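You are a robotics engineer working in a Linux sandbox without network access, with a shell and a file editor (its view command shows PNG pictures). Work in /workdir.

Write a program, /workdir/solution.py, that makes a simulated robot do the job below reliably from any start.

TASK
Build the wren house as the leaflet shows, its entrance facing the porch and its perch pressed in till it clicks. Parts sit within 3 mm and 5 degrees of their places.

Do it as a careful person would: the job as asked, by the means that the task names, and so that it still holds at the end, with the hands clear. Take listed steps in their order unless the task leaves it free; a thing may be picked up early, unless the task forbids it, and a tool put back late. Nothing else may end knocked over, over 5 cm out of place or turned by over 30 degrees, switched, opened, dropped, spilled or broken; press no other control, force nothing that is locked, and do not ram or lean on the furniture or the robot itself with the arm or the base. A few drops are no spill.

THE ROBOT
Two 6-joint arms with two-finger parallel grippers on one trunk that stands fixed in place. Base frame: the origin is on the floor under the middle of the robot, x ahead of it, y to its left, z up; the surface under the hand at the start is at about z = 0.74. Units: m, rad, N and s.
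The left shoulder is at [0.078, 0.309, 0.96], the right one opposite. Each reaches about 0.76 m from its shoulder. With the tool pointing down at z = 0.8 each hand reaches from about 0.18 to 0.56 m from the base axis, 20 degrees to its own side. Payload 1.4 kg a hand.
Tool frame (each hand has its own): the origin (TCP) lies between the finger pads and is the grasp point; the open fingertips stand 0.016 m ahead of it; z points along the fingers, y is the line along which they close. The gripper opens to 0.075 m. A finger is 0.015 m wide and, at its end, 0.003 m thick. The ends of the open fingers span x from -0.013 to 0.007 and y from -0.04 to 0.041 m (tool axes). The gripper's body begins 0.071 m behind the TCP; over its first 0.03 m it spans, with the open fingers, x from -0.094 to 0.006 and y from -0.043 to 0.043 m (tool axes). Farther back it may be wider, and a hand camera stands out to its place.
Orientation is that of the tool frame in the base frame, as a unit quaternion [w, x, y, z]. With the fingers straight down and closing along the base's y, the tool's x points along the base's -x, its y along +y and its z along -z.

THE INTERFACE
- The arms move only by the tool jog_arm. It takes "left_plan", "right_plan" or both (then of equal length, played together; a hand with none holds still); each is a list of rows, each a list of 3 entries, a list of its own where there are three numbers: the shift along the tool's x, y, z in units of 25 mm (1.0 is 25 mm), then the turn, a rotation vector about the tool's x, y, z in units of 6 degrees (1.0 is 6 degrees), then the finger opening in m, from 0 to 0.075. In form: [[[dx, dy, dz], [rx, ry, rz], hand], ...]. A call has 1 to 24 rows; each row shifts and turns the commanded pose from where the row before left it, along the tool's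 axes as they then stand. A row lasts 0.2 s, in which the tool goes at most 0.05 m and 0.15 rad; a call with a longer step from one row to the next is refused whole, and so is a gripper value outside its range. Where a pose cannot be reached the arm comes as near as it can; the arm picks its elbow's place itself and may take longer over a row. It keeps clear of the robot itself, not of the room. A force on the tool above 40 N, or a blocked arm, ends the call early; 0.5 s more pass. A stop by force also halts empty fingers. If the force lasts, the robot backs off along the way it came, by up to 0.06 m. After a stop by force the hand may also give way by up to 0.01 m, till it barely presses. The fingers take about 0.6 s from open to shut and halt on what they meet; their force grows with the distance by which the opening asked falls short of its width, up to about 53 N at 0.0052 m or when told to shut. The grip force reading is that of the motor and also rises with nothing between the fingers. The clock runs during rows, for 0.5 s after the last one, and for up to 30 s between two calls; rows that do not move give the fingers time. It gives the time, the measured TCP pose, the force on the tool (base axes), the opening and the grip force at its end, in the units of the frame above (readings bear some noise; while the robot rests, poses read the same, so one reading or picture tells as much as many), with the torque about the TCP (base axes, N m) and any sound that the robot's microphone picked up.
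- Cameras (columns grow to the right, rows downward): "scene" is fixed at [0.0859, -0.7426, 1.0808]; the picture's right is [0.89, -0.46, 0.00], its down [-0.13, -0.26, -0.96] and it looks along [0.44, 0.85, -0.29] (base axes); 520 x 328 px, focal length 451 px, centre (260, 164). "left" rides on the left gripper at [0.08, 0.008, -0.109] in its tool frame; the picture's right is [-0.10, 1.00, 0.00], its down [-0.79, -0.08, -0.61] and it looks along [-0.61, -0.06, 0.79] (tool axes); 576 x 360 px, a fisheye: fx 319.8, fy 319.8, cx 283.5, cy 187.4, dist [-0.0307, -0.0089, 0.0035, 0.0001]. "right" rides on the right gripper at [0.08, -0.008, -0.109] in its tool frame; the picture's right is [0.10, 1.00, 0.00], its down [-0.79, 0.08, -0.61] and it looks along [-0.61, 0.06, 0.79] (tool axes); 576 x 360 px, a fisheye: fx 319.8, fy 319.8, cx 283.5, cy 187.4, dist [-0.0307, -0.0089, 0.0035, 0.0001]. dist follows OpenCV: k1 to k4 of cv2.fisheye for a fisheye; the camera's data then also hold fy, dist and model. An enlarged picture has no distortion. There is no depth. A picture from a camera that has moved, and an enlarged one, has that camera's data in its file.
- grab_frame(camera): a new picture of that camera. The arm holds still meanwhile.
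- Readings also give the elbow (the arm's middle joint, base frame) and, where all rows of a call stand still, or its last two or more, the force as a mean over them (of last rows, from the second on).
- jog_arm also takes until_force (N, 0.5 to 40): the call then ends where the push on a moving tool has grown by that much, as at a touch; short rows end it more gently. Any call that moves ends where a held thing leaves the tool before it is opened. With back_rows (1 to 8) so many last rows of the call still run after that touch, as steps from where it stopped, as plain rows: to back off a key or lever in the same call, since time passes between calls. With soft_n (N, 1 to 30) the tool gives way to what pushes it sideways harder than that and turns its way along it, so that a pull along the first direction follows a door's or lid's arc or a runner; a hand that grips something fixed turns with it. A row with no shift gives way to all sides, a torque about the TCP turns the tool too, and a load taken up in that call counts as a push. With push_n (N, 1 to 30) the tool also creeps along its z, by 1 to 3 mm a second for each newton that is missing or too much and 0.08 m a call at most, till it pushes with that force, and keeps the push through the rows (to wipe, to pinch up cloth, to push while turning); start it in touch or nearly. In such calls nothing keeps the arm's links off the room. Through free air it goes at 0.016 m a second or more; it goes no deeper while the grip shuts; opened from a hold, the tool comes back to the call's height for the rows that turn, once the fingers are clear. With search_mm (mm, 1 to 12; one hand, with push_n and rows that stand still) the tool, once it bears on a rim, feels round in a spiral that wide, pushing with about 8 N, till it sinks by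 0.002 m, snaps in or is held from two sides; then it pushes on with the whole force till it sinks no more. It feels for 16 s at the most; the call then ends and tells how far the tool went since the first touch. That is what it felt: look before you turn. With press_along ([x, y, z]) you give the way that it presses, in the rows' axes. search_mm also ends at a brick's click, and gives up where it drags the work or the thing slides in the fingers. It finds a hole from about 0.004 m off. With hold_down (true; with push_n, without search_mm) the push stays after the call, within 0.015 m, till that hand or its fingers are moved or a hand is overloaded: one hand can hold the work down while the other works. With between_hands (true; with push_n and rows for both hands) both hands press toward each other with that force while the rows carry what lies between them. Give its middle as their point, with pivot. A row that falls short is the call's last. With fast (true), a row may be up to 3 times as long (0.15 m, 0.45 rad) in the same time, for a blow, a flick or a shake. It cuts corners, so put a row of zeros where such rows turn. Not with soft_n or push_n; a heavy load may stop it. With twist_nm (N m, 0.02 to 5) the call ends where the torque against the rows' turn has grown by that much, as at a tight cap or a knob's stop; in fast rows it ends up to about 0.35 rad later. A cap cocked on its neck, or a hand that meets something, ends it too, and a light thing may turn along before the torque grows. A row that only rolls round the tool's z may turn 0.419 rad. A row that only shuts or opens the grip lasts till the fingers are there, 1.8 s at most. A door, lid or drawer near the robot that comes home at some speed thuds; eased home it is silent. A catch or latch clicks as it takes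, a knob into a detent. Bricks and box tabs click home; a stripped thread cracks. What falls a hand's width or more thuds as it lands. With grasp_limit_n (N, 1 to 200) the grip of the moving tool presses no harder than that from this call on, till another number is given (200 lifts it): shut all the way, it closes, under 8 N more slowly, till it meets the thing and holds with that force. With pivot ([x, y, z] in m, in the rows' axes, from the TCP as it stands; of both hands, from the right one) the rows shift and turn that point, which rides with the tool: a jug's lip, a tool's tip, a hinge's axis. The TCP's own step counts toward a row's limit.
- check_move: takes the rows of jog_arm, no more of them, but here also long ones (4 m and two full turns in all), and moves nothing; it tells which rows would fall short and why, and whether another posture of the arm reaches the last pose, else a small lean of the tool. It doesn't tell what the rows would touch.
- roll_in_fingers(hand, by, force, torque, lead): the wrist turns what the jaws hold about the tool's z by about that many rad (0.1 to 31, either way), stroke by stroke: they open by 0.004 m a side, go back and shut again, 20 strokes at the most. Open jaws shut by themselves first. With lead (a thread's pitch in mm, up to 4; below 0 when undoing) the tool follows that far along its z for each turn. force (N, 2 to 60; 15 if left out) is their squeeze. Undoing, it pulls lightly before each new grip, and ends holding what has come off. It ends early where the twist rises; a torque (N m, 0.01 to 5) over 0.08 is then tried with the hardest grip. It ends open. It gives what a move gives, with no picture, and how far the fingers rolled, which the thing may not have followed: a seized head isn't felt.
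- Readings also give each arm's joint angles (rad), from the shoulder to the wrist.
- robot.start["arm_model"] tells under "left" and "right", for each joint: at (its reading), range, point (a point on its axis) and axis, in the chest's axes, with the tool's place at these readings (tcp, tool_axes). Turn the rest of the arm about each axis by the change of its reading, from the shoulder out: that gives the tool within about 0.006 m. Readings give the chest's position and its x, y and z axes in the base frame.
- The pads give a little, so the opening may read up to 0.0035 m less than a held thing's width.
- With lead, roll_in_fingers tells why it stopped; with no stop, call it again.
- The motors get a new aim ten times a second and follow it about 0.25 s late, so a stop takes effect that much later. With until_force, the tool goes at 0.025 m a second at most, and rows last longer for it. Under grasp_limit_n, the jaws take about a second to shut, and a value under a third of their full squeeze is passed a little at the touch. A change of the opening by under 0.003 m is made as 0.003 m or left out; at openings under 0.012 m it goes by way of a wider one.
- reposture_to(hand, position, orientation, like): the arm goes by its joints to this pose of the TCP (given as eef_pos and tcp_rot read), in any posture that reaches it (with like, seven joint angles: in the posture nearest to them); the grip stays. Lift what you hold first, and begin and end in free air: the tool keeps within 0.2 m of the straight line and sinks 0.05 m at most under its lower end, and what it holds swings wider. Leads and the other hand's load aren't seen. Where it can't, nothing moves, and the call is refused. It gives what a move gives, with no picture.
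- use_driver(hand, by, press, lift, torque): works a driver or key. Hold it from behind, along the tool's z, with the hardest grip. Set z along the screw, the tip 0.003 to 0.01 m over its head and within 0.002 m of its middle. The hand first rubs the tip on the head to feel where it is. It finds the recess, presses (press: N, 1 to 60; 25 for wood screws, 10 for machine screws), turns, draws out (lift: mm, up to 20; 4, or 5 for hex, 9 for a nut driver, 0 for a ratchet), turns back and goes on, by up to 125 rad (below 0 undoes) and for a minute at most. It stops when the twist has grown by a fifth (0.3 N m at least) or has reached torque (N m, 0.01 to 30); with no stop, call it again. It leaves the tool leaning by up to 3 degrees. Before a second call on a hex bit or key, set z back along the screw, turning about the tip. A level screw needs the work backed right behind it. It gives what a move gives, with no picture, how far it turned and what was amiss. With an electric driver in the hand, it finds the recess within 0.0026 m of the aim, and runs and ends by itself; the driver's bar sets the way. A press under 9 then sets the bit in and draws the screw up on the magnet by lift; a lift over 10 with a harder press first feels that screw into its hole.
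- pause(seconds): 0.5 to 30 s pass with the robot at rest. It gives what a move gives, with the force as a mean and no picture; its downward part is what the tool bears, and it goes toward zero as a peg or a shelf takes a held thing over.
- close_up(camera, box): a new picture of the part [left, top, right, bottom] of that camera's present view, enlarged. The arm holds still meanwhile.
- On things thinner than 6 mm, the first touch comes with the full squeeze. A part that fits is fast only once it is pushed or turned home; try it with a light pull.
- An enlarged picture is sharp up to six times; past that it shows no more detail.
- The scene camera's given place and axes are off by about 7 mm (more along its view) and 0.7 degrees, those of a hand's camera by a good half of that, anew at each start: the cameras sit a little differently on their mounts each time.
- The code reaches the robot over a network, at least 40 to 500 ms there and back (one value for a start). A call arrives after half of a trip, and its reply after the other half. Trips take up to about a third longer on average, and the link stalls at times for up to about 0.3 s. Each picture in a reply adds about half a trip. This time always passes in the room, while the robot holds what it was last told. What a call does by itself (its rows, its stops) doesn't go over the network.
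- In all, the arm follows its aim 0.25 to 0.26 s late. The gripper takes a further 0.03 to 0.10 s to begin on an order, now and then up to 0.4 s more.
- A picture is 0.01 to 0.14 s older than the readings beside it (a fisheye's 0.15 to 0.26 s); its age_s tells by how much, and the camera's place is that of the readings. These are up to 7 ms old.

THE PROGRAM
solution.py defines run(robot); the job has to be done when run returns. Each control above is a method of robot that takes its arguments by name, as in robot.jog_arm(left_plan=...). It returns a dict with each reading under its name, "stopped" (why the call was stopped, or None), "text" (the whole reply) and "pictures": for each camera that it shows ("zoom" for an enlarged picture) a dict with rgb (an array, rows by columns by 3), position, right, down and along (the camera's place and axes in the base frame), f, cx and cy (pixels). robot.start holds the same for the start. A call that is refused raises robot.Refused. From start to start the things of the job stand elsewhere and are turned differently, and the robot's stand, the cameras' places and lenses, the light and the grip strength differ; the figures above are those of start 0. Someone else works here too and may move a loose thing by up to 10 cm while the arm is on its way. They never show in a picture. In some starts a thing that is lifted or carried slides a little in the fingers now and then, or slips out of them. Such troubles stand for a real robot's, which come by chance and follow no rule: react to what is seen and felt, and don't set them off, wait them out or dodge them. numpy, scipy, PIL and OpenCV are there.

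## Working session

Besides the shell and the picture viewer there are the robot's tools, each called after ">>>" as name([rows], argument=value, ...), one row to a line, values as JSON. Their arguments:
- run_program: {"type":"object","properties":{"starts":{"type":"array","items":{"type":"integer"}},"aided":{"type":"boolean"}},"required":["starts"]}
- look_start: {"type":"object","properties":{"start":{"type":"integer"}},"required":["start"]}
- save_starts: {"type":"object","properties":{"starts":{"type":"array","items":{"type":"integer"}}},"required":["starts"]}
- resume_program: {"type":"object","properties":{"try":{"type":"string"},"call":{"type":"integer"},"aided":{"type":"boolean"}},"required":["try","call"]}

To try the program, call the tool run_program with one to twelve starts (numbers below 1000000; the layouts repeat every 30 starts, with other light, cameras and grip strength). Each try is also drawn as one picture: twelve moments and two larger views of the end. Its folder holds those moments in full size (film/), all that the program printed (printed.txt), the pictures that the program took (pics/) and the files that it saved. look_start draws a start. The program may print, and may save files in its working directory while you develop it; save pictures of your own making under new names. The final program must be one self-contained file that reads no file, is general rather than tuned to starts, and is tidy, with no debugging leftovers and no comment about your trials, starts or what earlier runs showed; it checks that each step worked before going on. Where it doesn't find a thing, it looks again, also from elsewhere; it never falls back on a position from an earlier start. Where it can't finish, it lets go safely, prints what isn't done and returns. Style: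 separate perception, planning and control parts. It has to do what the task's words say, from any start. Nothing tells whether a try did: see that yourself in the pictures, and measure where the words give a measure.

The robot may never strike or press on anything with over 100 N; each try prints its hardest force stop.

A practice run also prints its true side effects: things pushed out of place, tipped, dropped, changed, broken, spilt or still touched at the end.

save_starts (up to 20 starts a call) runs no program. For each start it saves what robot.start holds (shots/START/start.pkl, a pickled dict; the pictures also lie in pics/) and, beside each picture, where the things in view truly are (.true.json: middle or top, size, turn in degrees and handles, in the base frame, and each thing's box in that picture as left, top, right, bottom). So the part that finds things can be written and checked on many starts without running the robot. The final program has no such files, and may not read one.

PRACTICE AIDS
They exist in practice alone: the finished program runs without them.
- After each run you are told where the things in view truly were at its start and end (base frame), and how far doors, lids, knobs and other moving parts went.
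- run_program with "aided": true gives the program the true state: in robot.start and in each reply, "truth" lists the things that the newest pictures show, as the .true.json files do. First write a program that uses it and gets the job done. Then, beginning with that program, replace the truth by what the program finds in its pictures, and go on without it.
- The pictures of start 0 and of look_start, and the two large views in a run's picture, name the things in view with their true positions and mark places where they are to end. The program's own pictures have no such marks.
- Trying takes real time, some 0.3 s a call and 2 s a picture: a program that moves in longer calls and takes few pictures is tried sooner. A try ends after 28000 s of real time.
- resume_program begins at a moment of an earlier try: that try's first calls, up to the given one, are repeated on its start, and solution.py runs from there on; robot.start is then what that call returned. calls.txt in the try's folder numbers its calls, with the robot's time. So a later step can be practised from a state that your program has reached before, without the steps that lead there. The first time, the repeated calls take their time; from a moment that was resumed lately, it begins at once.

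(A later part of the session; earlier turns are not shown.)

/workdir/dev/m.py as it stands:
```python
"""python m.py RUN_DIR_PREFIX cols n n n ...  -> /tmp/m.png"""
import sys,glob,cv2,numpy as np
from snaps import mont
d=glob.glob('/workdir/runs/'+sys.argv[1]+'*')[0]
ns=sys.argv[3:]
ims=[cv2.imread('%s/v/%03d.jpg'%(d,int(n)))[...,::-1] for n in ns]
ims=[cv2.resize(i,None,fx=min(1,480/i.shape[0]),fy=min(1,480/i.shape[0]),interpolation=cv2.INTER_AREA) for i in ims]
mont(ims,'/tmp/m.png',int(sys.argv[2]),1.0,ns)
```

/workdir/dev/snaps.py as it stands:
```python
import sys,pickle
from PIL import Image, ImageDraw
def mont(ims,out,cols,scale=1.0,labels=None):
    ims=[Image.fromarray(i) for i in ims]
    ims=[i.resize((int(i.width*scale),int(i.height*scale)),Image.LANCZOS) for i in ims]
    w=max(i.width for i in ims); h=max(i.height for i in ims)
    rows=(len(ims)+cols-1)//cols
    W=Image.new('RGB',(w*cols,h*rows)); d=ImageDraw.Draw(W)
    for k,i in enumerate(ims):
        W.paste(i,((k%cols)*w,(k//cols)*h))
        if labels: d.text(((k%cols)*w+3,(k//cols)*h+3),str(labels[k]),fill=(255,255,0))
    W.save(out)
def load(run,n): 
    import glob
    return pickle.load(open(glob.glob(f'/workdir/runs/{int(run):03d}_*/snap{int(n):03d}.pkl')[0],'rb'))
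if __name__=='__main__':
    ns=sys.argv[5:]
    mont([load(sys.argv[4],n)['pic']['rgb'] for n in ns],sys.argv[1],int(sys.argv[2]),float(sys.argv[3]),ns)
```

```bash
cd /workdir; grep -n "wall slipped" -A48 runs/034_start1/log.txt | cut -c1-170 | head -80
```

```text
267:!! the wall slipped out of the fingers
268- 261.2 #166 WITHDRAW left
269- 261.2 #166 WITHDRAW right
270- 261.2 #166 FIND wall
271-         v049l sight floor ok 0.86/229 [-0.8  1.1  0.8  0.2  0.1  0. ] s1
272-         v049l sight rack ok 0.46/111 [ 0.2  0.  -0.2 -0.  -0.  -0. ] s0
273-         v049l sight tray ok 0.81/43 [ 0.2 -0.2  0.2  0.   0.  -0. ] s1
274-         v049l search wall ok 0.97/135 [-209.4 -279.8  116.9   77.  -149.5  -10.3] s-1
275-         v050l sight wall ok 0.99/138 [ 0.5  0.1  0.2  0.  -0.2  0.1] s0
276- 261.2 #168 FETCH wall
277- 261.2 #168 TAKE wall grip[   7.8   -0.    81.6 -166.3    0.    68.9]
278-       l p[347.3 261.  895. ] lag[-0.7  0.9 -0.  -0.1  0.1  0.5] F[-1.5  1.3  0.7] gap 0.0   
279-       l p[346.6 261.5 894.3] lag[ 0.3  0.7  0.8 -0.2 -0.1  0.1] F[ 0.4 -0.5  0.2] gap 34.0   
280-         v051l sight rack ok 0.74/232 [ 0.1 -1.2 -0.  -0.2 -0.  -0. ] s2
281-       l p[347.7 260.6 852.1] lag[-0.2 -0.4 -0.5  0.  -0.2 -0.3] F[ 0.3 -0.3  1.6] gap 34.0   
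282-         v052l sight rack ok 0.73/221 [ 0.2 -0.7 -0.3 -0.2 -0.  -0.1] s2
283-       l p[347.4 260.8 846.4] lag[ 0.2  0.   0.1  0.3  0.  -0.2] F[-0.9 -0.1  0.9] gap 34.0   
284-       l p[346.8 260.8 845.8] lag[ 0.4  0.6  0.3 -0.1  0.1  0.1] F[-0.3  0.   0.5] gap 0.0   
285-       l p[346.8 260.8 845.8] lag[ 0. -0.  0.  0.  0. -0.] F[-0.2 -0.1  0.5] gap 34.0   
286-       l p[348.1 260.9 894.9] lag[-0.4 -0.6 -0.2 -0.   0.  -0.3] F[-0.3 -0.6 -0.6] gap 34.0   
287-!! the fingers missed the wall
288- 282.3 #177 WITHDRAW left
289- 282.3 #177 WITHDRAW right
290- 282.3 #177 FETCH wall
291- 282.3 #177 TAKE wall grip[-29.5   0.   82.9   0.  150.    0. ]
292-       l p[300.6 303.1 913.7] lag[-11.7 -53.4 -13.6  -1.7  24.3 -56.4] F[ 1.7 -0.3 -0.1] gap 34.0   
293-       l p[354.7 296.9 895.4] lag[-0.1  1.   0.6  0.1 -0.1 -0. ] F[-0.6 -0.5  0.4] gap 34.0   
294-         v053l sight rack ok 0.65/238 [ 0.2 -1.4 -0.3 -0.2  0.   0.1] s2
295-       l p[354.1 296.  853.5] lag[-1.6  0.9  0.2  0.   0.4  0.1] F[0.1 0.  0.8] gap 34.0   
296-         v054l sight rack ok 0.59/223 [ 1.2  0.3  0.3  0.1 -0.1 -0.1] s5
297-       l p[354.5 296.4 848. ] lag[-0.9  0.9  0.3 -0.2  0.1 -0.2] F[-1.2 -0.2 -0.1] gap 34.0   
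298-       l p[353.5 298.  846.8] lag[ 0.9 -0.3  0.7  0.  -0.1 -0.2] F[-0.6 -0.7 -0.8] gap 34.0   
299-       l p[354.  297.5 847.7] lag[ 0.2  0.2  0.1 -0.   0.2  0.2] F[ 0.  -0.2 -0.1] gap 34.0   
300-       l p[354.1 297.3 847.9] lag[-0.3  0.1 -0.  -0.  -0.1  0. ] F[-0.2  0.1 -0.5] gap 0.0   
301-       l p[354.2 297.3 848. ] lag[-0.1  0.1 -0.2 -0.   0.   0. ] F[-0.   0.1 -0.8] gap 34.0   
302-       l p[354.3 297.4 896.2] lag[-0.   0.6 -0.4  0.1 -0.   0.1] F[ 1.4  0.5 -0.9] gap 34.0   
303-!! the fingers missed the wall
304- 299.9 #188 WITHDRAW left
305- 299.9 #188 WITHDRAW right
306- 299.9 #188 FETCH wall
307- 299.9 #188 TAKE wall grip[ 16.2   0.   81.6   0.  135.    0. ]
308-       l p[345.7 252.1 894.4] lag[ 0.  -0.4  0.3 -0.   0.1 -0. ] F[0.1 0.2 0.4] gap 34.0   
309-         v055l sight rack ok 0.66/157 [ 0.9 -1.6 -0.1 -0.2 -0.1 -0. ] s3
310-       l p[345.8 250.2 852.9] lag[-2.3  0.4  0.5  0.  -0.2  0.2] F[-0.3  0.   0.5] gap 34.0   
311-         v056l sight rack ok 0.55/168 [ 0.   0.6  0.   0.1  0.  -0. ] s1
312-       l p[347.4 251.3 846.1] lag[-0.2  1.5  0.9 -0.3 -0.1  0. ] F[-0.5  0.3 -0.1] gap 34.0   
313-       l p[346.7 251.9 846.7] lag[-0.3  0.7  0.2 -0.2 -0.1 -0.3] F[ 1.4  0.6 -0.3] gap 34.0   
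314-       l p[346.  252.1 846.4] lag[ 0.3 -0.7  0.1  0.2  0.1  0.3] F[ 1.4  0.3 -0.5] gap 0.0   
315-       l p[346.4 252.4 846.6] lag[ 0.2  0.4 -0.4 -0.1  0.  -0.1] F[-0.5 -0.2 -0.1] gap 34.0   
```

```bash
cd /workdir/dev; python m.py 034_start1 3 46 47 48 49 50 51; sed -n 235,268p ../runs/034_start1/log.txt | cut -c1-170
```

```text
       r p[ 285.4 -126.1  845.7] lag[ 2.7 -0.4 -0.8 -0.   0.6  0.1] F[-0.9  0.6  0. ] gap 9.2 U  
   => depth 13.2 of 14 offsets [-2.8 -0.3  0.8 -2.8 -0.3  0.3]
 231.5 #147 RELEASE plain gable
       r p[ 285.4 -126.1  845. ] lag[-0.3 -0.   0.6 -0.  -0.1  0. ] F[ 0.7 -0.2  0.2] gap 23.1   
 232.3 #148 WITHDRAW right
       r p[ 306.2 -128.4  873.5] lag[-1.  -0.   0.6 -0.1 -0.2 -0. ] F[-2.1 -0.4 -0.5] gap 23.1   
 233.7 #149 CHECK plain gable  
         v045l sight floor ok 0.98/351 [ 3.2 -0.4  0.  -0.  -0.1 -0.2] s10
         v045l sight plain gable ok 0.90/156 [-2.8  0.2  0.3 -0.1 -0.1 -0.2] s1
         v046r sight floor ok 0.98/365 [ 0.6  0.3 -0.4  0.1 -0.   0. ] s2
         v046r sight plain gable ok 0.95/177 [-0.1  0.  -0.1  0.2 -0.1 -0. ] s2
   => placed plain gable [ 0.2 -0.1  0.1  0.  -0.1 -0. ]
 233.7 #151 FETCH wall
 233.7 #151 TAKE wall grip[   2.8   -0.    83.  -178.5    0.    23.5]
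       r p[ 248.9 -410.1 1007.7] lag[-4.  -0.1 -3.   0.4 -0.2 -0. ] F[ 2.  -1.4  1.5] gap 23.1   
       l p[240.2 -34.3 913.6] lag[ 0.4 -0.5  0.4  0.1  0.3  0.1] F[-0.1  0.3 -0.1] gap 34.0   
       l p[274.9 211.4 907.2] lag[ 60.7  -5.9 -26.9   6.7  -4.   88.4] F[-0.2 -0.3 -0.3] gap 34.0   
       l p[279.4 275.5 897.8] lag[ 1.2  0.5 -1.5 -0.1  0.4  0.1] F[ 1.9 -0.5  0.4] gap 34.0   
         v047l sight rack ok 0.75/414 [-1.4  1.5  0.7  0.2  0.1  0.1] s3
       l p[278.4 277.7 853.6] lag[ 0.2  1.4 -0.3  0.2  0.  -0.2] F[0.9 0.2 1. ] gap 34.0   
         v048l sight rack ok 0.74/347 [-0.1  0.4  0.4  0.   0.   0. ] s1
       l p[277.2 276.8 846.3] lag[ 1.6  2.2  1.6 -0.5 -0.   0.2] F[ 0.5  1.2 -0.8] gap 34.0   
       l p[279.8 277.2 848.2] lag[ 0.3 -0.3  0.   0.   0.1  0.2] F[ 0.1 -0.2 -0.7] gap 34.0   
       l p[279.9 277.5 848.8] lag[-0.4 -0.1 -0.5 -0.1  0.  -0.1] F[-0.4 -0.2 -0.2] gap 9.2   
 252.9 #161 WITHDRAW left
       l p[279.7 277.4 885. ] lag[ 0.2  0.4 -0.2  0.5  0.  -0.1] F[-0.1  0.3 -1.1] gap 9.2   
 254.3 #162 DELIVER wall
       l p[278.7 153.5 913.7] lag[-0.4  0.  -0.1  0.1 -0.2 -0.5] F[-1.3  0.6 -0.6] gap 9.2   
   => DROP wall [262.6 150.8 831.7]
       l p[279.5 151.7 913.8] lag[-0.3 -2.  -0.1  0.1  0.1  0.4] F[-0.8  0.9 -0.2] gap 21.1   
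       l p[279.5 151.7 913.8] lag[ 0.  0. -0. -0. -0.  0.] F[-0.5  0.4 -0.2] gap 21.1   
       l p[279.6 151.6 913.9] lag[-0.1 -0.1 -0.1  0.   0.   0. ] F[ 0.2  0.1 -0.2] gap 0.0   
!! the wall slipped out of the fingers
 261.2 #166 WITHDRAW left
```

View /tmp/m.png

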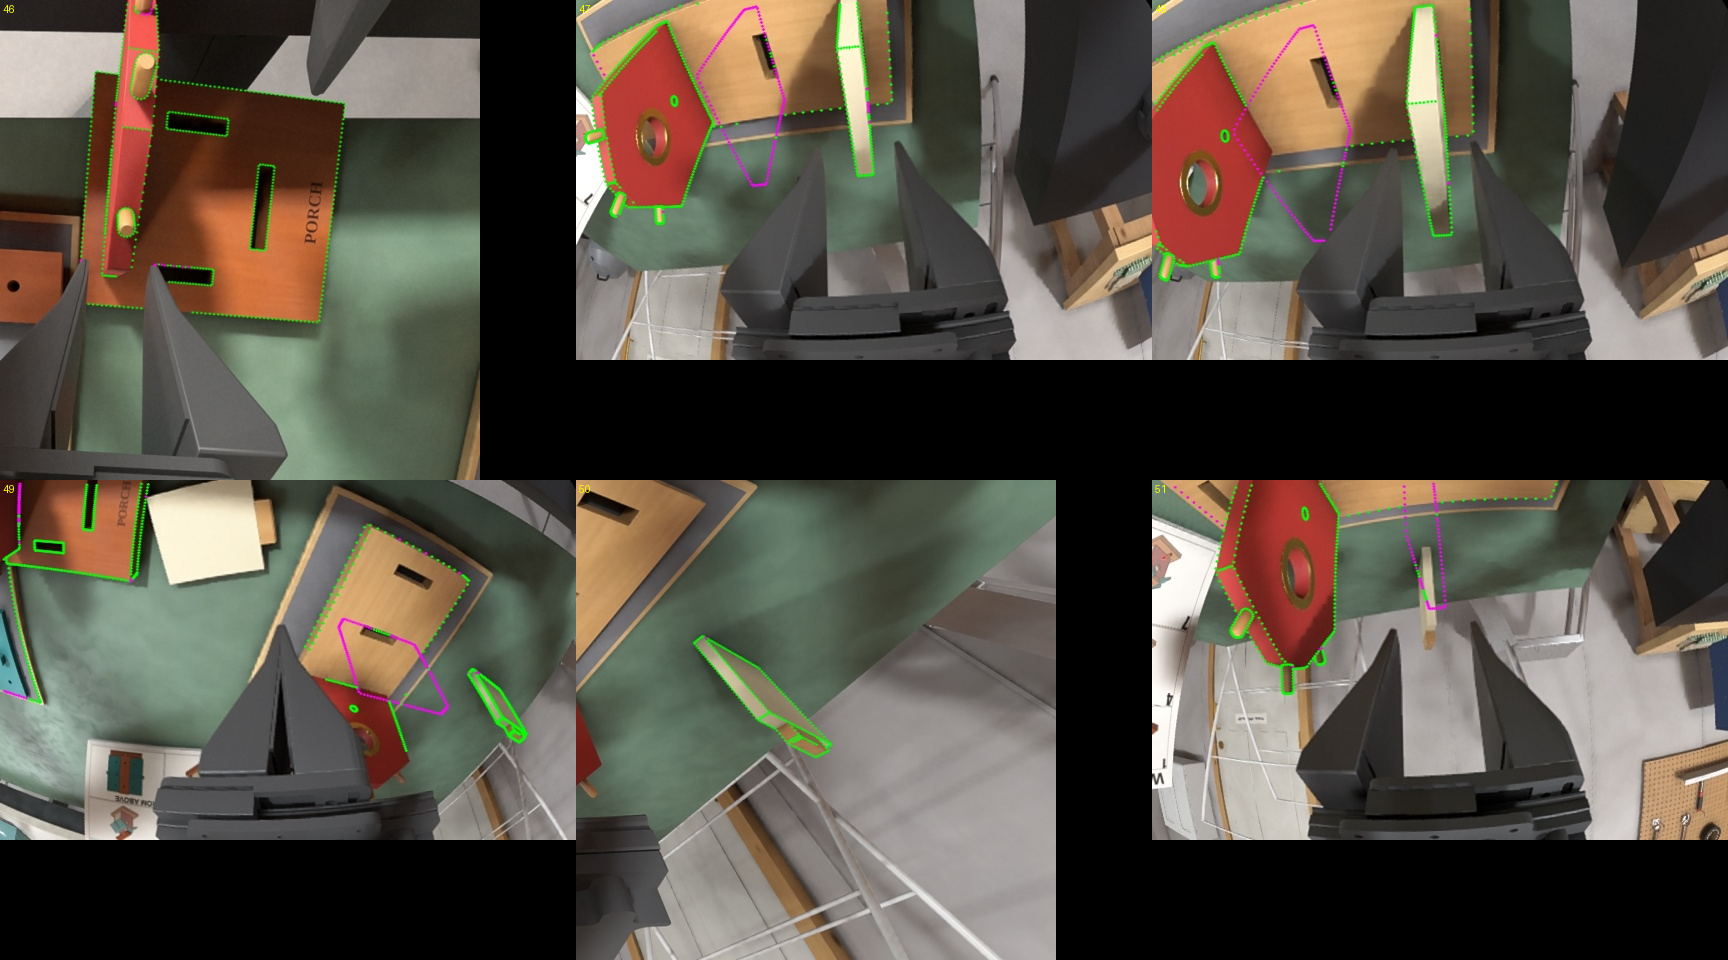

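```bash
cd /workdir/dev; grep -n "rack\|DROP\|!!\|HAND_OVER\|TAKE\|WATCH" ../runs/034_start1/log.txt | cut -c1-130 | head -40; grep -h "truly" ../runs/034_start1/printed.txt | head -3; ls ../runs/034_start1
```

```text
19:         v005l search rack ok 0.95/529  s-1
20:         v007l sight rack ok 0.90/536 [-0.6  0.2  0.3  0.1  0.2 -0.2] s2
21:         v008l sight rack ok 0.94/517 [-0.4  0.8  1.5  0.1  0.   0.1] s1
22:         v001r sight rack ok 0.96/306 [2.1 0.6 1.7 0.  0.2 0. ] s5
23:         v003r sight rack ok 0.84/301 [ 0.8 -2.  -0.6 -0.1 -0.1  0.2] s1
24:         v004r sight rack ok 0.90/573 [ 0.1  1.6  1.2  0.   0.  -0.1] s1
46:  19.2 #18 TAKE floor grip[ -0.   62.8   4.    0.  180.    0. ]
63:  54.1 #31 TAKE plain gable grip[   2.8   -0.   116.  -178.5    0.    23.5]
67:         v012l sight rack ok 0.87/673 [-4.3  0.2  1.  -0.1  0.1  0. ] s3
69:         v013l sight rack ok 0.89/501 [-0.2  0.8  0.1  0.   0.   0. ] s1
76:   => DROP plain gable [415.9  69.  796.3]
80:!! a move was refused: row 1 steps farther than a row can; nothing moved
92:  84.3 #50 WATCH right plain gable
100:!! the floor is not seen where it should be
104:         v020r sight rack ok 0.68/186 [-0.9 -1.3  1.   0.   0.1  0.1] s0
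110:         v021r sight rack ok 0.56/167 [-0.8  1.   1.   0.1  0.1 -0. ] s1
120: 119.5 #67 WATCH right plain gable
132: 134.9 #74 WATCH right plain gable
181:!! the plain gable has slid in the fingers
188: 167.5 #110 HAND_OVER plain gable  grip[  47.5    0.    88.4    0.  -150.     0. ]
192: 180.4 #113 TAKE plain gable grip[  47.5    0.    88.4    0.  -150.     0. ]
215: 212.9 #132 WATCH left plain gable
248: 233.7 #151 TAKE wall grip[   2.8   -0.    83.  -178.5    0.    23.5]
253:         v047l sight rack ok 0.75/414 [-1.4  1.5  0.7  0.2  0.1  0.1] s3
255:         v048l sight rack ok 0.74/347 [-0.1  0.4  0.4  0.   0.   0. ] s1
263:   => DROP wall [262.6 150.8 831.7]
267:!! the wall slipped out of the fingers
272:         v049l sight rack ok 0.46/111 [ 0.2  0.  -0.2 -0.  -0.  -0. ] s0
277: 261.2 #168 TAKE wall grip[   7.8   -0.    81.6 -166.3    0.    68.9]
280:         v051l sight rack ok 0.74/232 [ 0.1 -1.2 -0.  -0.2 -0.  -0. ] s2
282:         v052l sight rack ok 0.73/221 [ 0.2 -0.7 -0.3 -0.2 -0.  -0.1] s2
287:!! the fingers missed the wall
291: 282.3 #177 TAKE wall grip[-29.5   0.   82.9   0.  150.    0. ]
294:         v053l sight rack ok 0.65/238 [ 0.2 -1.4 -0.3 -0.2  0.   0.1] s2
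296:         v054l sight rack ok 0.59/223 [ 1.2  0.3  0.3  0.1 -0.1 -0.1] s5
303:!! the fingers missed the wall
307: 299.9 #188 TAKE wall grip[ 16.2   0.   81.6   0.  135.    0. ]
309:         v055l sight rack ok 0.66/157 [ 0.9 -1.6 -0.1 -0.2 -0.1 -0. ] s3
311:         v056l sight rack ok 0.55/168 [ 0.   0.6  0.   0.1  0.  -0. ] s1
317:!! the fingers missed the wall
calls.txt
end.pkl
film
film.png
log.txt
pics
printed.txt
solution.py
start.pkl
v
```

View /workdir/runs/034_start1/film.png

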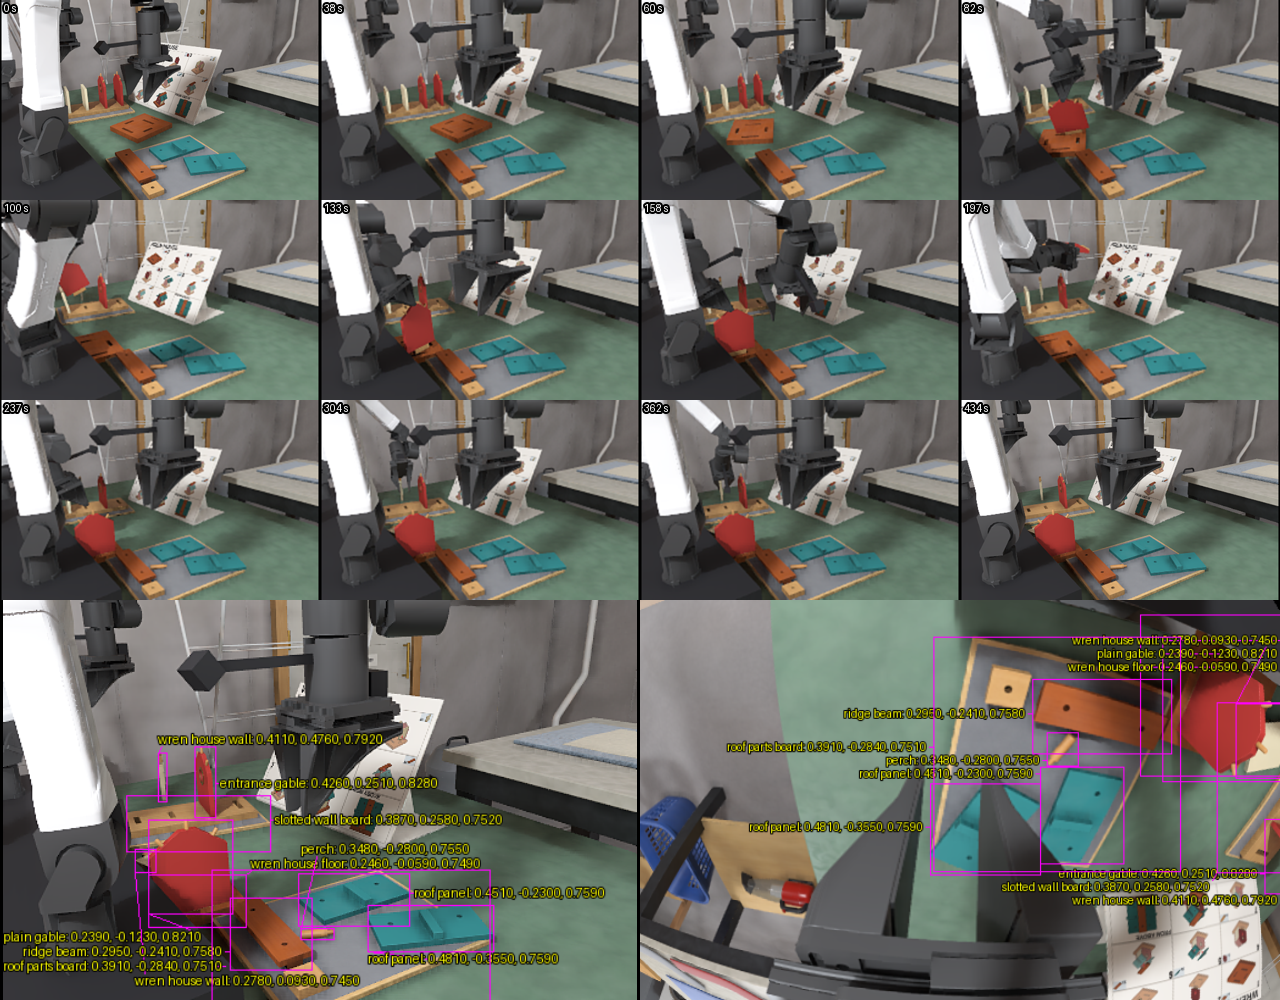

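```bash
cd /workdir/dev; cat > t.py <<'E'
import cv2,glob,re,numpy as np
from snaps import mont
ims=[];names=[]
for s in (2,5,7,8):
    d=f'/workdir/runs/034_start{s}'
    L=open(d+'/log.txt').read()
    i=L.index('no grip on')
    ns=re.findall(r'v(\d+)[lr] search',L[:i])
    n=int(ns[-1]); ims.append(cv2.imread('%s/v/%03d.jpg'%(d,n))[...,::-1]); names.append(f'{s}:{n}')
mont(ims,'/tmp/m.png',2,1.0,names)
E
python t.py
```

```text
(no output)
```

View /tmp/m.png

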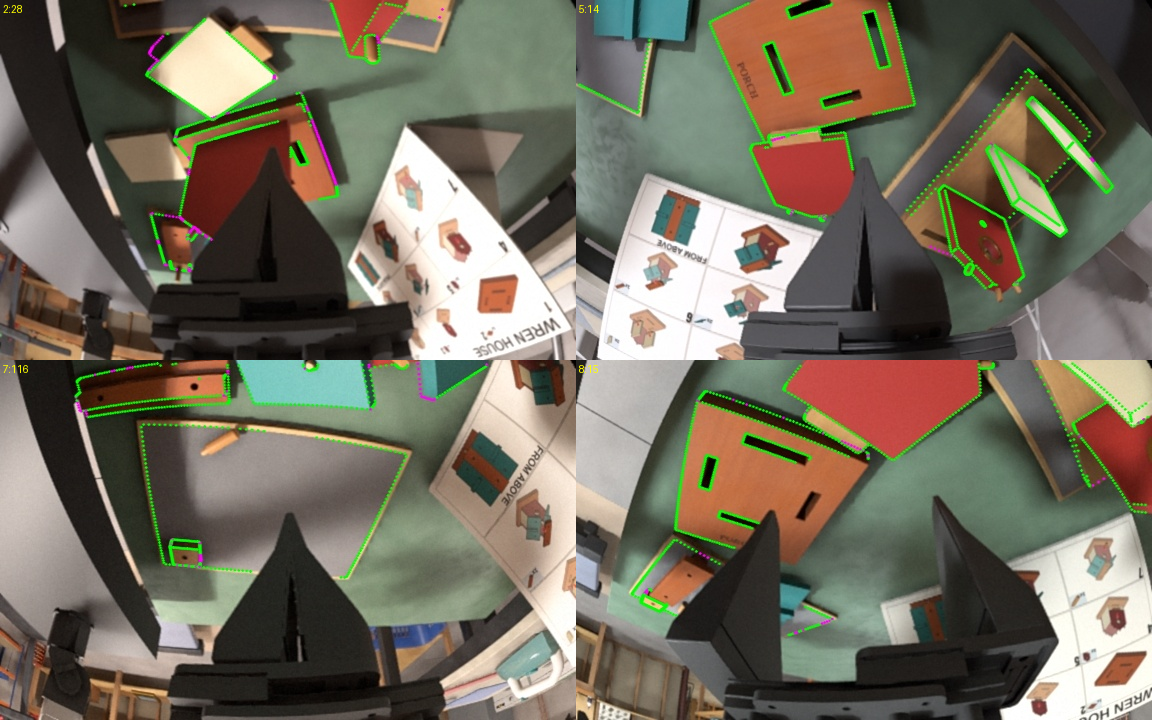

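```bash
cd /workdir; ls runs | cut -d_ -f1 | uniq -c | tr '\n' ' '; echo; for d in runs/02[4-9]_* runs/03[0235]_*; do [ -f $d/log.txt ] && awk -v d=$(basename $d) '/^ *[0-9.]+ #/{t=$1; w=$3} /^!!/{print d, t, w, $0}' $d/log.txt | uniq -f3 ; done | grep -v "no grip\|Not in place" | cut -c1-120
```

```text
      1 003       1 004       1 005       1 006       1 007       4 008       4 009       4 010       1 011      12 012       3 013       3 014       2 015       2 016       2 017       1 018       3 019       1 020       6 021      12 022       2 023       4 024       1 025       1 026       1 027       1 028       1 029      12 030       4 031       2 032       1 033       8 034       8 035 
024_start152 422.8 PRESS !! the perch has slid in the fingers
024_start152 457.3 LAY_DOWN !! the perch can be laid down nowhere
024_start152 461.0 LAY_DOWN !! the perch can be laid down nowhere
027_start128   !! {(0, 0): [7.7, 7.5, 0.1, 0.4, 0.5], (1.5, 4): [5.9, 7.0, 0.9, 0.3, 7.5], (3, 6): [7.4, 7.5, 0.4, 0.2, 
028_start128   !! {(1.5, 7): ['7.8/4,0', '7.4/1,1', '7.6/1,1', '7.4/1,1'], (1.5, 10): ['1.8/2,1', '7.3/1,1', '7.8/3,1', 
029_start134   !! {(1.5, 7): ['11.3/7,4', '8.2/4,2', '8.7/3,3', '8.0/2,1'], (1.5, 10): ['11.0/5,3', '13.0/10,4', '9.1/3,
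030_start126 147.9 INSERT !! the wall has slid in the fingers
030_start126 155.0 WATCH !! the floor is not seen where it should be
030_start126 236.5 INSERT !! the wall has slid in the fingers
030_start126 304.6 TAKE !! the rack is not seen where it should be
030_start126 451.7 CHECK !! the roof panel sits 6.7 mm and 0.9 degrees off its place
030_start129 153.7 TAKE !! the wall is not seen where it should be
030_start130 309.2 TAKE !! the perch is not seen where it should be
030_start139 344.2 TAKE !! the perch is not seen where it should be
030_start142 179.8 DELIVER !! the entrance gable slipped out of the fingers
030_start142 186.6 FIND !! the entrance gable is not to be found
030_start182 349.4 CHECK !! the roof panel sits 5.6 mm and 0.5 degrees off its place
035_start242 336.1 TAKE !! the ridge beam is not seen where it should be
035_start246 253.0 TAKE !! the roof panel is not seen where it should be
035_start263 288.2 DELIVER !! the roof panel slipped out of the fingers
035_start267 71.5 TAKE !! a straight move is out of reach
035_start267 510.9 DELIVER !! the perch slipped out of the fingers
```

```bash
cd /workdir; cat dev/resume_part.py dev/ed.py dev/t2.py; cat src/c_vision.py
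```

```text
def restored(robot, run, n):
    """Dev: a Builder with the state saved before view n of a run."""
    import glob, pickle
    d = glob.glob('/workdir/runs/' + run + '*')[0]
    D = pickle.load(open(sorted(glob.glob(d + '/v/%03d_*.pkl' % n))[0], 'rb')); st = D['state']
    now, first = robot.start, pickle.load(open(d + '/start.pkl', 'rb'))
    class Proxy:
        start = first
        def __getattr__(self, k): return getattr(robot, k)
    b = Builder(Proxy()); sc, c = b.scene, b.control
    sc.errors, sc.covariance, sc.q, sc.mounts = st['errors'], st['cov'], st['q'], st['mounts']
    for t, (on, local, missing) in zip(sc.things, st['things']):
        t.on = sc.things[on] if isinstance(on, int) else on; t.local = local; t.missing = missing
    for f in sorted(glob.glob(d + '/v/*.pkl'))[::-1]:
        for v in pickle.load(open(f, 'rb'))['views']: c.casts.setdefault(v['hand'], v['cast'])
        if len(c.casts) == 2: break
    for h in HANDS:
        c.first_pictures[h] = [None] * 4; c.drives[h] = Drive(sc.arms[h].inverse(read_pose(now, h))[0])
        c.openings[h] = SHUT if sc.load(h) or now[h + '_finger_gap'] < 0.002 else min(now[h + '_finger_gap'], OPEN)
    c._note(now, {}); b.surveys, b.sited = 1, True
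    return b
def edit(f,pairs):
    f='/workdir/src/'+f; s=open(f).read()
    for a,b in pairs:
        if isinstance(a,tuple):
            assert s.count(a[0])==1,(f,a[0],s.count(a[0]))
            i=s.index(a[0]); j=s.index(a[1],i) if a[1] else len(s); s=s[:i]+b+s[j:]
        else:
            assert s.count(a)==1,(f,a,s.count(a)); s=s.replace(a,b)
    open(f,'w').write(s)
"""Planning check: fallen parts in random poses."""
import sys
args=sys.argv[1:]; sys.argv=sys.argv[:1]
exec(open('mock.py').read())
rng=np.random.default_rng(1)
LAY=int(args[0]); m=Mock(LAY); b=Builder(m); b.survey()
while not b.sited: b.attempt(b.lay_floor)
for h in HANDS: b.park(h)
sc,pl=b.scene,b.planner
for shape in LEAFLET_ORDER:
    part=next(p for p in sc.parts if p.shape is shape and p.on is not sc.house); home=(part.on,part.local); res=[]
    if shape is not PERCH:
      for trial in range(int(args[1])):
        rests=RESTS[shape] if shape in BOARDS else [RESTS[BEAM][1]] if shape is BEAM else [set_on_level(PANEL,turn('y',180+10*rng.choice([1])))]
        while True:
            p=np.r_[rng.uniform((0.25,-0.3 if shape not in BOARDS else -0.1),(0.58,0.25)),0]; T=pose(None,p)@turn('z',rng.uniform(0,360))@rests[rng.integers(len(rests))]; T[:2,3]-=(T[:3,:3]@shape.middle)[:2]
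            T[2,3]+=sc.support(apply(T,shape.middle))*MM
            if clearance(apply(shift(z=1)@T[None],shape.skin),0,sc.bodies(part))>0: break
        part.on,part.local,part.fallen=None,T,True; t0=time.time(); e=pl.errand(shape); t1=time.time()-t0
        if e is None or e[0] is not part:
            take=np.array([pl.picking(h,shape,T,sc.bodies(part)) for h in HANDS]); res.append('X%d'%np.isfinite(take).sum()+str((p[:2]*100).round())); continue
        _,place,g=e; put=pl.place_costs(part,place); part.on=g.hand; part.local=inv(g.tool); sc.gap[g.hand]=g.width
        if pl.seat(part,place) is not None: res.append('direct')
        else:
            mt=pl.meeting(part,put,g)
            if mt is None: res.append('stop' if pl.stopover(part,put,g) is not None else 'nomeet')
            else:
                part.on=mt[1].hand; part.local=inv(mt[1].tool); sc.gap[part.on]=mt[1].width; res.append('hand' if pl.seat(part,place) is not None else 'hand2')
        res[-1]+='%.0f'%t1
      print(shape.name,' '.join(res),flush=True)
    part.on,part.local=home; part.fallen=False; sc.gap={h:0.075 for h in HANDS}; sc.attach(part,sc.free_places(shape)[0])
from b_parts import *

# ======================================================================================================================
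# Perception: finding the models in pictures
# ======================================================================================================================

# Colours, as lines with a width in the plane (log R/G, log B/G), once the bench top has been balanced to BENCH_HUE
BENCH_HUE = np.array([-0.17, -0.19])
HUES = {"orange": ((0.45, -0.36), (0.74, -0.80), 0.085), "red": ((0.80, -0.07), (1.40, -0.30), 0.13),
        "cream": ((0.03, -0.17), (0.14, -0.33), 0.06), "teal": ((-0.50, -0.02), (-1.30, -0.05), 0.10),
        "wood": ((0.22, -0.36), (0.50, -0.78), 0.065), "grey": ((0.0, 0.03), (0.15, -0.11), 0.06)}
GLARES = {"cream": (-0.03, 0.0), "wood": (0.05, -0.3), "red": (0.55, -0.05)}  # what overexposure makes of them


def hue_of(rgb):
    logs = np.log(rgb + 6.0)
    return logs[..., [0, 2]] - logs[..., 1:2]


def colour_cast(pictures):
    """How far the colour of the green bench top lies off its usual one in these pictures."""
    rgb = np.vstack([cv2.blur(p["rgb"].astype(np.float32), (3, 3))[::2, ::2].reshape(-1, 3) for p in pictures])
    hue = hue_of(rgb[rgb.max(1) > 45])
    a, b = hue.T
    green = (a < -0.03) & (a > -0.45) & (a + b < -0.24) & (a + b > -0.48)
    return np.median(hue[green], axis=0) - BENCH_HUE if green.sum() > 500 else np.zeros(2)


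def camera_of(picture):
    axes = np.array([picture["right"], picture["down"], picture["along"]]).T
    return pose(Rotation.from_matrix(axes).as_matrix(), picture["position"])


class View:
    """One picture of a hand's camera, taken at the joint angles q with the fingers gap apart.

    camera and tool are the poses of these two in the base frame, as far as they are known.
    """

    def __init__(self, picture, cast, hand, q, gap):
        self.rgb = picture["rgb"].astype(np.float32)
        self.size = np.array(self.rgb.shape[1::-1])
        self.f = np.array([picture["f"], picture.get("fy", picture["f"])], float)
        self.dist = picture["dist"] if picture.get("model") == "fisheye" else None
        self.centre = np.array([picture["cx"], picture["cy"]], float) - 0.5
        self.hue = hue_of(cv2.GaussianBlur(self.rgb, (0, 0), 0.8)) - np.float32(cast)
        slopes = gaussian_filter1d(cv2.blur(self.rgb, (1, 3))[::8], 0.8, axis=1, order=1)
        self.grain = np.median(np.linalg.norm(slopes, axis=2))
        self.hand, self.q, self.fingers = hand, q, hand_shape(round(gap, 4))
        self.camera, self.tool, self._maps = SAME, None, {}

    def own_hand(self):
        return [] if self.tool is None else [(self.fingers, self.tool)]

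    def _bend(self, angle):
        k, a2 = self.dist, angle * angle
        return angle * (1 + a2 * (k[0] + a2 * (k[1] + a2 * (k[2] + a2 * k[3]))))

    def project(self, P):
        """The pixels of points given in the camera's frame."""
        if self.dist is None:
            return P[..., :2] / np.maximum(P[..., 2:], 1e-3) * self.f + self.centre
        r = np.hypot(P[..., 0], P[..., 1]) + 1e-9
        return P[..., :2] * (self._bend(np.minimum(np.arctan2(r, P[..., 2]), 1.5)) / r)[..., None] * self.f + self.centre

    def rays(self, pixels):
        m = (np.asarray(pixels, float) - self.centre) / self.f
        if self.dist is None:
            return unit(np.c_[m, np.ones(len(m))])
        r = np.linalg.norm(m, axis=1, keepdims=True) + 1e-12
        angle = r.copy()
        for _ in range(6):
            angle += r - self._bend(angle)
        return np.c_[m / r * np.sin(angle), np.cos(angle)]

    def inside(self, pixels, margin=3):
        return ((pixels > margin) & (pixels < self.size - 1 - margin)).all(-1)

    def _near_hues(self, a, b, width):
        d = np.subtract(b, a, dtype=np.float32)
        u, v = self.hue[..., 0] - np.float32(a[0]), self.hue[..., 1] - np.float32(a[1])
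        s = np.clip((u * d[0] + v * d[1]) / (d @ d), 0, 1)
        return np.exp(-((u - s * d[0]) ** 2 + (v - s * d[1]) ** 2) / np.float32(2 * width ** 2))

    def likeness(self, colour):
        """For each pixel, from 0 to 1, how well it has that colour. The dowel is of wood, and orange in the shade."""
        if colour == "dowel" and colour not in self._maps:
            shade = np.clip(1.8 - self.rgb.max(2) / 80, 0, 0.7)
            self._maps[colour] = np.maximum(self.likeness("wood"), shade * self.likeness("orange"))
        if colour not in self._maps:
            light, dark, width = HUES[colour]
            self._maps[colour] = self._near_hues(light, dark, width)
            if colour in GLARES:
                glare = np.clip(self.rgb.max(2) / 20 - 10, 0, 1) * self._near_hues(light, GLARES[colour], width)
                self._maps[colour] = np.maximum(self._maps[colour], glare)
        return self._maps[colour]

    def covered(self, bodies):
        """A picture that is 1 where these bodies, a list of (shape, pose), appear."""
        rows, columns = np.mgrid[0.5:self.size[1]:2, 0.5:self.size[0]:2]
        if "rays" not in self._maps:
            self._maps["rays"] = self.rays(np.c_[columns.ravel(), rows.ravel()])
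        mask = hidden(2 * self._maps["rays"], placed(bodies, inv(self.camera)), 0).reshape(rows.shape).astype(np.float32)
        return cv2.dilate(cv2.resize(mask, self.rgb.shape[1::-1], interpolation=cv2.INTER_NEAREST), np.ones((5, 5)))

    def filling(self, shape, T, masked):
        """How much of where a shape at T would appear has its colour, outside of a mask."""
        inside = cv2.erode(self.covered([(shape, T)]), np.ones((7, 7))) * (1 - self.covered(self.own_hand()))
        return (inside * (self.likeness(shape.main_colour) > 0.3) * (1 - masked)).sum() / (inside.sum() + 1)

    def shows(self, points, bodies):
        """Which of these points lie well inside the picture, and behind none of the bodies."""
        P = apply(inv(self.camera), points)
        return self.inside(self.project(P), 20) & ~hidden(P, placed(bodies + self.own_hand(), inv(self.camera)))


def sample(image, pixels):
    return cv2.remap(image, pixels.astype(np.float32), None, cv2.INTER_LINEAR, borderMode=cv2.BORDER_REPLICATE)


def hidden(P, bodies, slack=0.0008):
    """Which of the points P lie behind one of the bodies, all in the camera's frame."""
    reach = np.linalg.norm(P, axis=1)
    rays = P / reach[:, None]
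    out = np.zeros(len(P), bool)
    for shape, T in bodies:
        middle = apply(T, shape.middle)
        near = np.flatnonzero(~out & (middle @ middle - (rays @ middle) ** 2 < shape.radius ** 2))
        if not len(near):
            continue
        eye, local = -T[:3, 3] @ T[:3, :3], rays[near] @ T[:3, :3]
        for planes in shape.solids:
            rate = local @ planes[:, :3].T
            rate[np.abs(rate) < 1e-9] = 1e-9
            t = -(planes[:, :3] @ eye + planes[:, 3]) / rate
            enter = np.where(rate < 0, t, 0.0).max(1)
            leave = np.minimum(np.where(rate > 0, t, np.inf).min(1), reach[near])
            out[near[leave - enter > slack]] = True
    return out


def placed(group, T):
    return [(shape, T @ S) for shape, S in group]


class Outline:
    """The edge points of a group, a list of (shape, pose), that a view should show when the group stands at T."""

    def __init__(self, view, group, T, others=(), whole=False):
        self.view, self.to_camera = view, inv(view.camera)
        T = self.to_camera @ T
        bodies, rows = placed(group, T), []
        for (shape, S), (_, W) in zip(group, bodies):
            sight = unit(-W[:3, 3] @ W[:3, :3] - shape.points)
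            f1, f2 = (shape.n1 * sight).sum(1), (shape.n2 * sight).sum(1)
            front, back = np.maximum(f1, f2), np.minimum(f1, f2)
            crease = (shape.kind == SHARP) & (back > 0)
            keep = np.where(shape.kind == RIM, f1 > 0.25, (front > 0) & ((back <= 0) | (crease & (back > 0.1))))
            outward = np.where(shape.kind[:, None] == RIM, shape.n2, shape.n1 + shape.n2)
            rows.append(np.c_[apply(S, shape.points), shape.along @ S[:3, :3].T, outward @ S[:3, :3].T,
                              shape.kind, crease, shape.colour][keep])
        rows = np.vstack(rows)
        P = apply(T, rows[:, :3])
        keep = (P[:, 2] > 0.02) & (whole | view.inside(view.project(P)))
        keep[keep] = ~hidden(P[keep], bodies + placed([*others, *([] if whole else view.own_hand())], self.to_camera))
        rays = unit(P) @ T[:3, :3]
        across = np.cross(rays, rows[:, 3:6])
        keep &= np.linalg.norm(across, axis=1) > 0.2
        rows, P, across = rows[keep], P[keep], unit(across[keep])
        self.points, self.pixels = rows[:, :3], view.project(P)
        self.across = across * np.where((across * rows[:, 6:9]).sum(1) < 0, -1, 1)[:, None]
        step, out = (view.project(P + 1e-4 * v @ T[:3, :3].T) - self.pixels for v in (rows[:, 3:6], self.across))
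        normal = unit(step[:, ::-1] * [1, -1] + 1e-12)
        self.normal = normal * np.where((out * normal).sum(1) < 0, -1, 1)[:, None]
        self.per_mm = view.f[0] * MM / np.linalg.norm(P, axis=1)
        self.rim, self.crease, self.colour = rows[:, 9] == RIM, rows[:, 10] > 0, rows[:, 11].astype(int)

    def __len__(self):
        return len(self.points)

    def likeness(self, pixels, rows=slice(None)):
        """How well the pixels, a row of them for each point, have that point's colour."""
        out = np.zeros(pixels.shape[:2], np.float32)
        for colour in np.unique(self.colour[rows]):
            mine = self.colour[rows] == colour
            out[mine] = sample(self.view.likeness(COLOURS[colour]), pixels[mine])
        return out

    def silhouette(self, count):
        """The indices of about so many points on the outer contour."""
        rows = np.flatnonzero(~self.crease & ~self.rim)
        return rows[::max(1, len(rows) // count)]

    def find_edges(self, reach):
        """Finds, across each point, the three likeliest edges: their offsets in pixels and their merits."""
        pad = 7
        s = np.arange(-2 * reach - pad, 2 * reach + pad + 1) * 0.5
        line = self.pixels[:, None] + s[None, :, None] * self.normal[:, None]
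        side = self.normal[:, None, ::-1] * [1, -1]
        rgb = sum(sample(self.view.rgb, line + k * side) for k in (-1.0, 0.0, 1.0)) / 3
        slope = np.linalg.norm(gaussian_filter1d(rgb, 1.4, axis=1, order=1), axis=2) * 2
        strength = np.maximum(slope - 2 * self.view.grain, 0) / (gaussian_filter1d(rgb.max(2), 6, axis=1) + 25)
        self.lit = rgb[:, len(s) // 2 - 4].max(1) > 32
        like = self.likeness(line)
        inner = np.maximum(np.roll(like, 4, 1), np.roll(like, 7, 1))
        outer = np.minimum(np.roll(like, -4, 1), np.roll(like, -7, 1))
        fits = np.where(self.crease[:, None], 0.6 * np.minimum(inner, outer),
                        inner * np.where(self.rim[:, None], 1.0, 1 - 0.75 * outer))
        merit = fits * strength / (strength + 0.04) * (strength > 0.005)
        before, after = np.roll(slope, 1, 1), np.roll(slope, -1, 1)
        merit[(slope < before) | (slope <= after) | ~self.view.inside(line, 1)] = 0
        merit[:, :pad] = merit[:, -pad:] = 0
        offsets = s + 0.25 * (before - after) / np.minimum(before - 2 * slope + after, -1e-6)
        best = np.argsort(-merit, axis=1)[:, :3]
        self.merit = np.take_along_axis(merit, best, 1)
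        self.offsets = np.where(self.merit > 0.02, np.take_along_axis(offsets, best, 1), 1e3)

    def match(self, T, scale):
        """Misses against the best edges, in units of their scatter, and their weights; their slopes by a twist of T
        and by the usual swelling of a contour in a picture."""
        T = self.to_camera @ T
        P = apply(T, self.points)
        pixels = self.view.project(P)
        scatter = np.maximum(scale, np.hypot(0.9, 0.3 * self.per_mm))[:, None]
        slopes = np.stack([((self.view.project(P + 1e-5 * axis) - pixels) * self.normal).sum(1) / 1e-5
                           for axis in T[:3, :3].T], 1) / scatter
        misses = (self.offsets - ((pixels - self.pixels) * self.normal).sum(1)[:, None]) / scatter
        weights = self.merit / (1 + misses ** 2) ** 2
        pick = np.argmax(weights, 1)[:, None]
        swelling = ~self.crease * np.hypot(0.35, 0.15 * self.per_mm) / scatter[:, 0]
        return (np.take_along_axis(misses, pick, 1)[:, 0], np.take_along_axis(weights, pick, 1)[:, 0],
                np.c_[slopes, np.cross(self.points, slopes), swelling])

    def promise(self):
        """About the information that a fit of this outline would give."""
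        J = np.c_[self.across / MM, np.cross(self.points, self.across) / MM, 0.25 * ~self.crease]
        return without_swelling(J.T * np.where(self.crease, 0.2, 1.0) @ J)[:6, :6]


def without_swelling(normal):
    """Takes the unknown swelling, the seventh unknown, out of normal equations."""
    return normal - np.outer(normal[:, 6], normal[6]) / (normal[6, 6] + 1)


class Fit:
    """The pose near a guess at which the edges of a group lie best on those in the views.

    share is the part of its visible contour that was found, and count the number of points; information and pull
    are the curvature and the slope of the evidence there, by a twist of the pose.
    """

    TRUST = 0.4

    def __init__(self, views, group, guess, covariance, others=(), reach=14, prior=None):
        prior, stiffness = guess if prior is None else prior, np.linalg.inv(covariance)
        self.pose, self.outlines, self.count, self.share = guess, [], 0, 0.0
        self.information, self.pull = np.zeros((6, 6)), np.zeros(6)
        for reach in [r for r in (24, 14, 7) if r <= reach] + [4, 3]:
            self.outlines = [o for o in (Outline(view, group, self.pose, others) for view in views) if len(o)]
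            if not self.outlines:
                return
            for outline in self.outlines:
                outline.find_edges(reach)
            for scale in np.geomspace(0.7, 0.3, 4) * reach:
                self._weigh(scale)
                strain = stiffness @ twist_of(inv(prior) @ self.pose)
                self.pose = self.pose @ twist(np.linalg.solve(self.information + stiffness, self.pull - strain))
        miss, weight = self._weigh(0)
        found = (np.abs(miss) < 1.3) & (weight > 0.03)
        contour = np.concatenate([~o.crease for o in self.outlines]) & (found | np.concatenate([o.lit for o in self.outlines]))
        self.count, self.share = int(found[contour].sum()), float(found[contour].sum() / max(1, contour.sum()))

    def _weigh(self, scale):
        miss, weight, J = (np.concatenate(x) for x in zip(*(o.match(self.pose, scale) for o in self.outlines)))
        normal = without_swelling(J.T * weight * self.TRUST @ np.c_[J, miss])
        self.information, self.pull = normal[:6, :6], normal[:6, 7]
        return miss, weight

    @property
    def merit(self):
        """Grows with the points found and falls with those missed."""
        return self.count * (1 - 1.5 * (1 / max(self.share, 0.01) - 1))


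def align_by_colour(view, group, T, degrees, others=()):
    """Turns a group about the camera, by up to so many degrees, till its contour has its colour just inside."""
    outline = Outline(view, group, T, others)
    rows = outline.silhouette(250)
    if len(rows) < 20:
        return T
    rays = unit(apply(outline.to_camera @ T, outline.points[rows]))
    middle = unit(rays.mean(0))
    u = unit(np.cross(middle, [0, 1, 0]))
    grid = np.radians(np.linspace(-degrees, degrees, 29))
    turns = np.array([a * u + b * np.cross(middle, u) for a in grid for b in grid])
    pixels = view.project(rays[:, None] + np.cross(turns[None], rays[:, None]))
    depth = (grid[1] - grid[0]) * view.f[0] * outline.normal[rows, None]
    score = sum(outline.likeness(pixels - k * depth, rows) - outline.likeness(pixels + k * depth, rows) for k in (0.8, 1.6))
    score = (score * view.inside(pixels)).mean(0) - 0.1 * (turns ** 2).sum(1) / grid[-1] ** 2
    return view.camera @ pose(rot(turns[np.argmax(score)])) @ outline.to_camera @ T


def coloured_spots(view, colour, height, step, masked):
    """The cells of a level grid at that height which the view shows in this colour, outside of a mask."""
    mask = (view.likeness(colour) > 0.45) & (masked + view.covered(view.own_hand()) == 0)
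    rows, columns = np.nonzero(cv2.dilate(cv2.erode(mask.astype(np.uint8), np.ones((5, 5))), np.ones((13, 13))))
    rays = view.rays(np.c_[columns, rows]) @ view.camera[:3, :3].T
    reach = (height - view.camera[2, 3]) / np.minimum(rays[:, 2], -1e-6)
    spots = (view.camera[:3, 3] + reach[:, None] * rays)[(reach > 0) & (reach < 0.62)]
    spots = spots[(spots[:, 0] > 0.13) & (spots[:, 0] < 0.9) & (np.abs(spots[:, 1]) < 0.7), :2]
    return np.unique(np.round(spots / step), axis=0) * step


def rate_poses(views, group, rest, spots, headings, step, known):
    """(score, pose) of likely poses of a group that lies as rest does, with rest's origin at one of the spots.

    A pose is judged by the colours just inside and just outside of its contour, but where the known bodies are.
    """
    open_parts = [1 - view.covered(known + view.own_hand()) for view in views]
    tiles = np.floor(spots / max(0.13, 12 * step))
    rated = []
    for tile in np.unique(tiles, axis=0):
        mine = np.c_[spots, np.zeros(len(spots))][(tiles == tile).all(1)]
        middle = mine.mean(0)
        for heading in headings:
            T = pose(None, middle) @ turn("z", heading) @ rest
            score = np.zeros(len(mine))
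            for view, open_part in zip(views, open_parts):
                outline = Outline(view, group, T, whole=True)
                rows = outline.silhouette(45)
                if len(rows) < 10:
                    continue
                moves = (mine - middle) @ outline.to_camera[:3, :3].T
                inner, outer = (view.project(apply(outline.to_camera @ T, outline.points[rows] + k * step *
                                                   outline.across[rows])[:, None] + moves) for k in (-1.1, 1.1))
                seen = view.inside(inner) * view.inside(outer) * sample(open_part, inner) * sample(open_part, outer)
                score += (seen * (outline.likeness(inner, rows) - outline.likeness(outer, rows) - 0.25)).mean(0)
            rated += [(score[k], pose(None, mine[k] - middle) @ T) for k in np.argsort(-score)[:2]]
    return rated


def likeliest(rated, step, count):
    """So many of the rated poses, none of them close to a better one."""
    best = []
    for score, T in sorted(rated, key=lambda row: -row[0]):
        if score > 0.06 and len(best) < count and all(max(apart(T, other)[0] * MM / step / 3, apart(T, other)[1] / 25) > 1
                                                      for other in best):
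            best.append(T)
    return best
```

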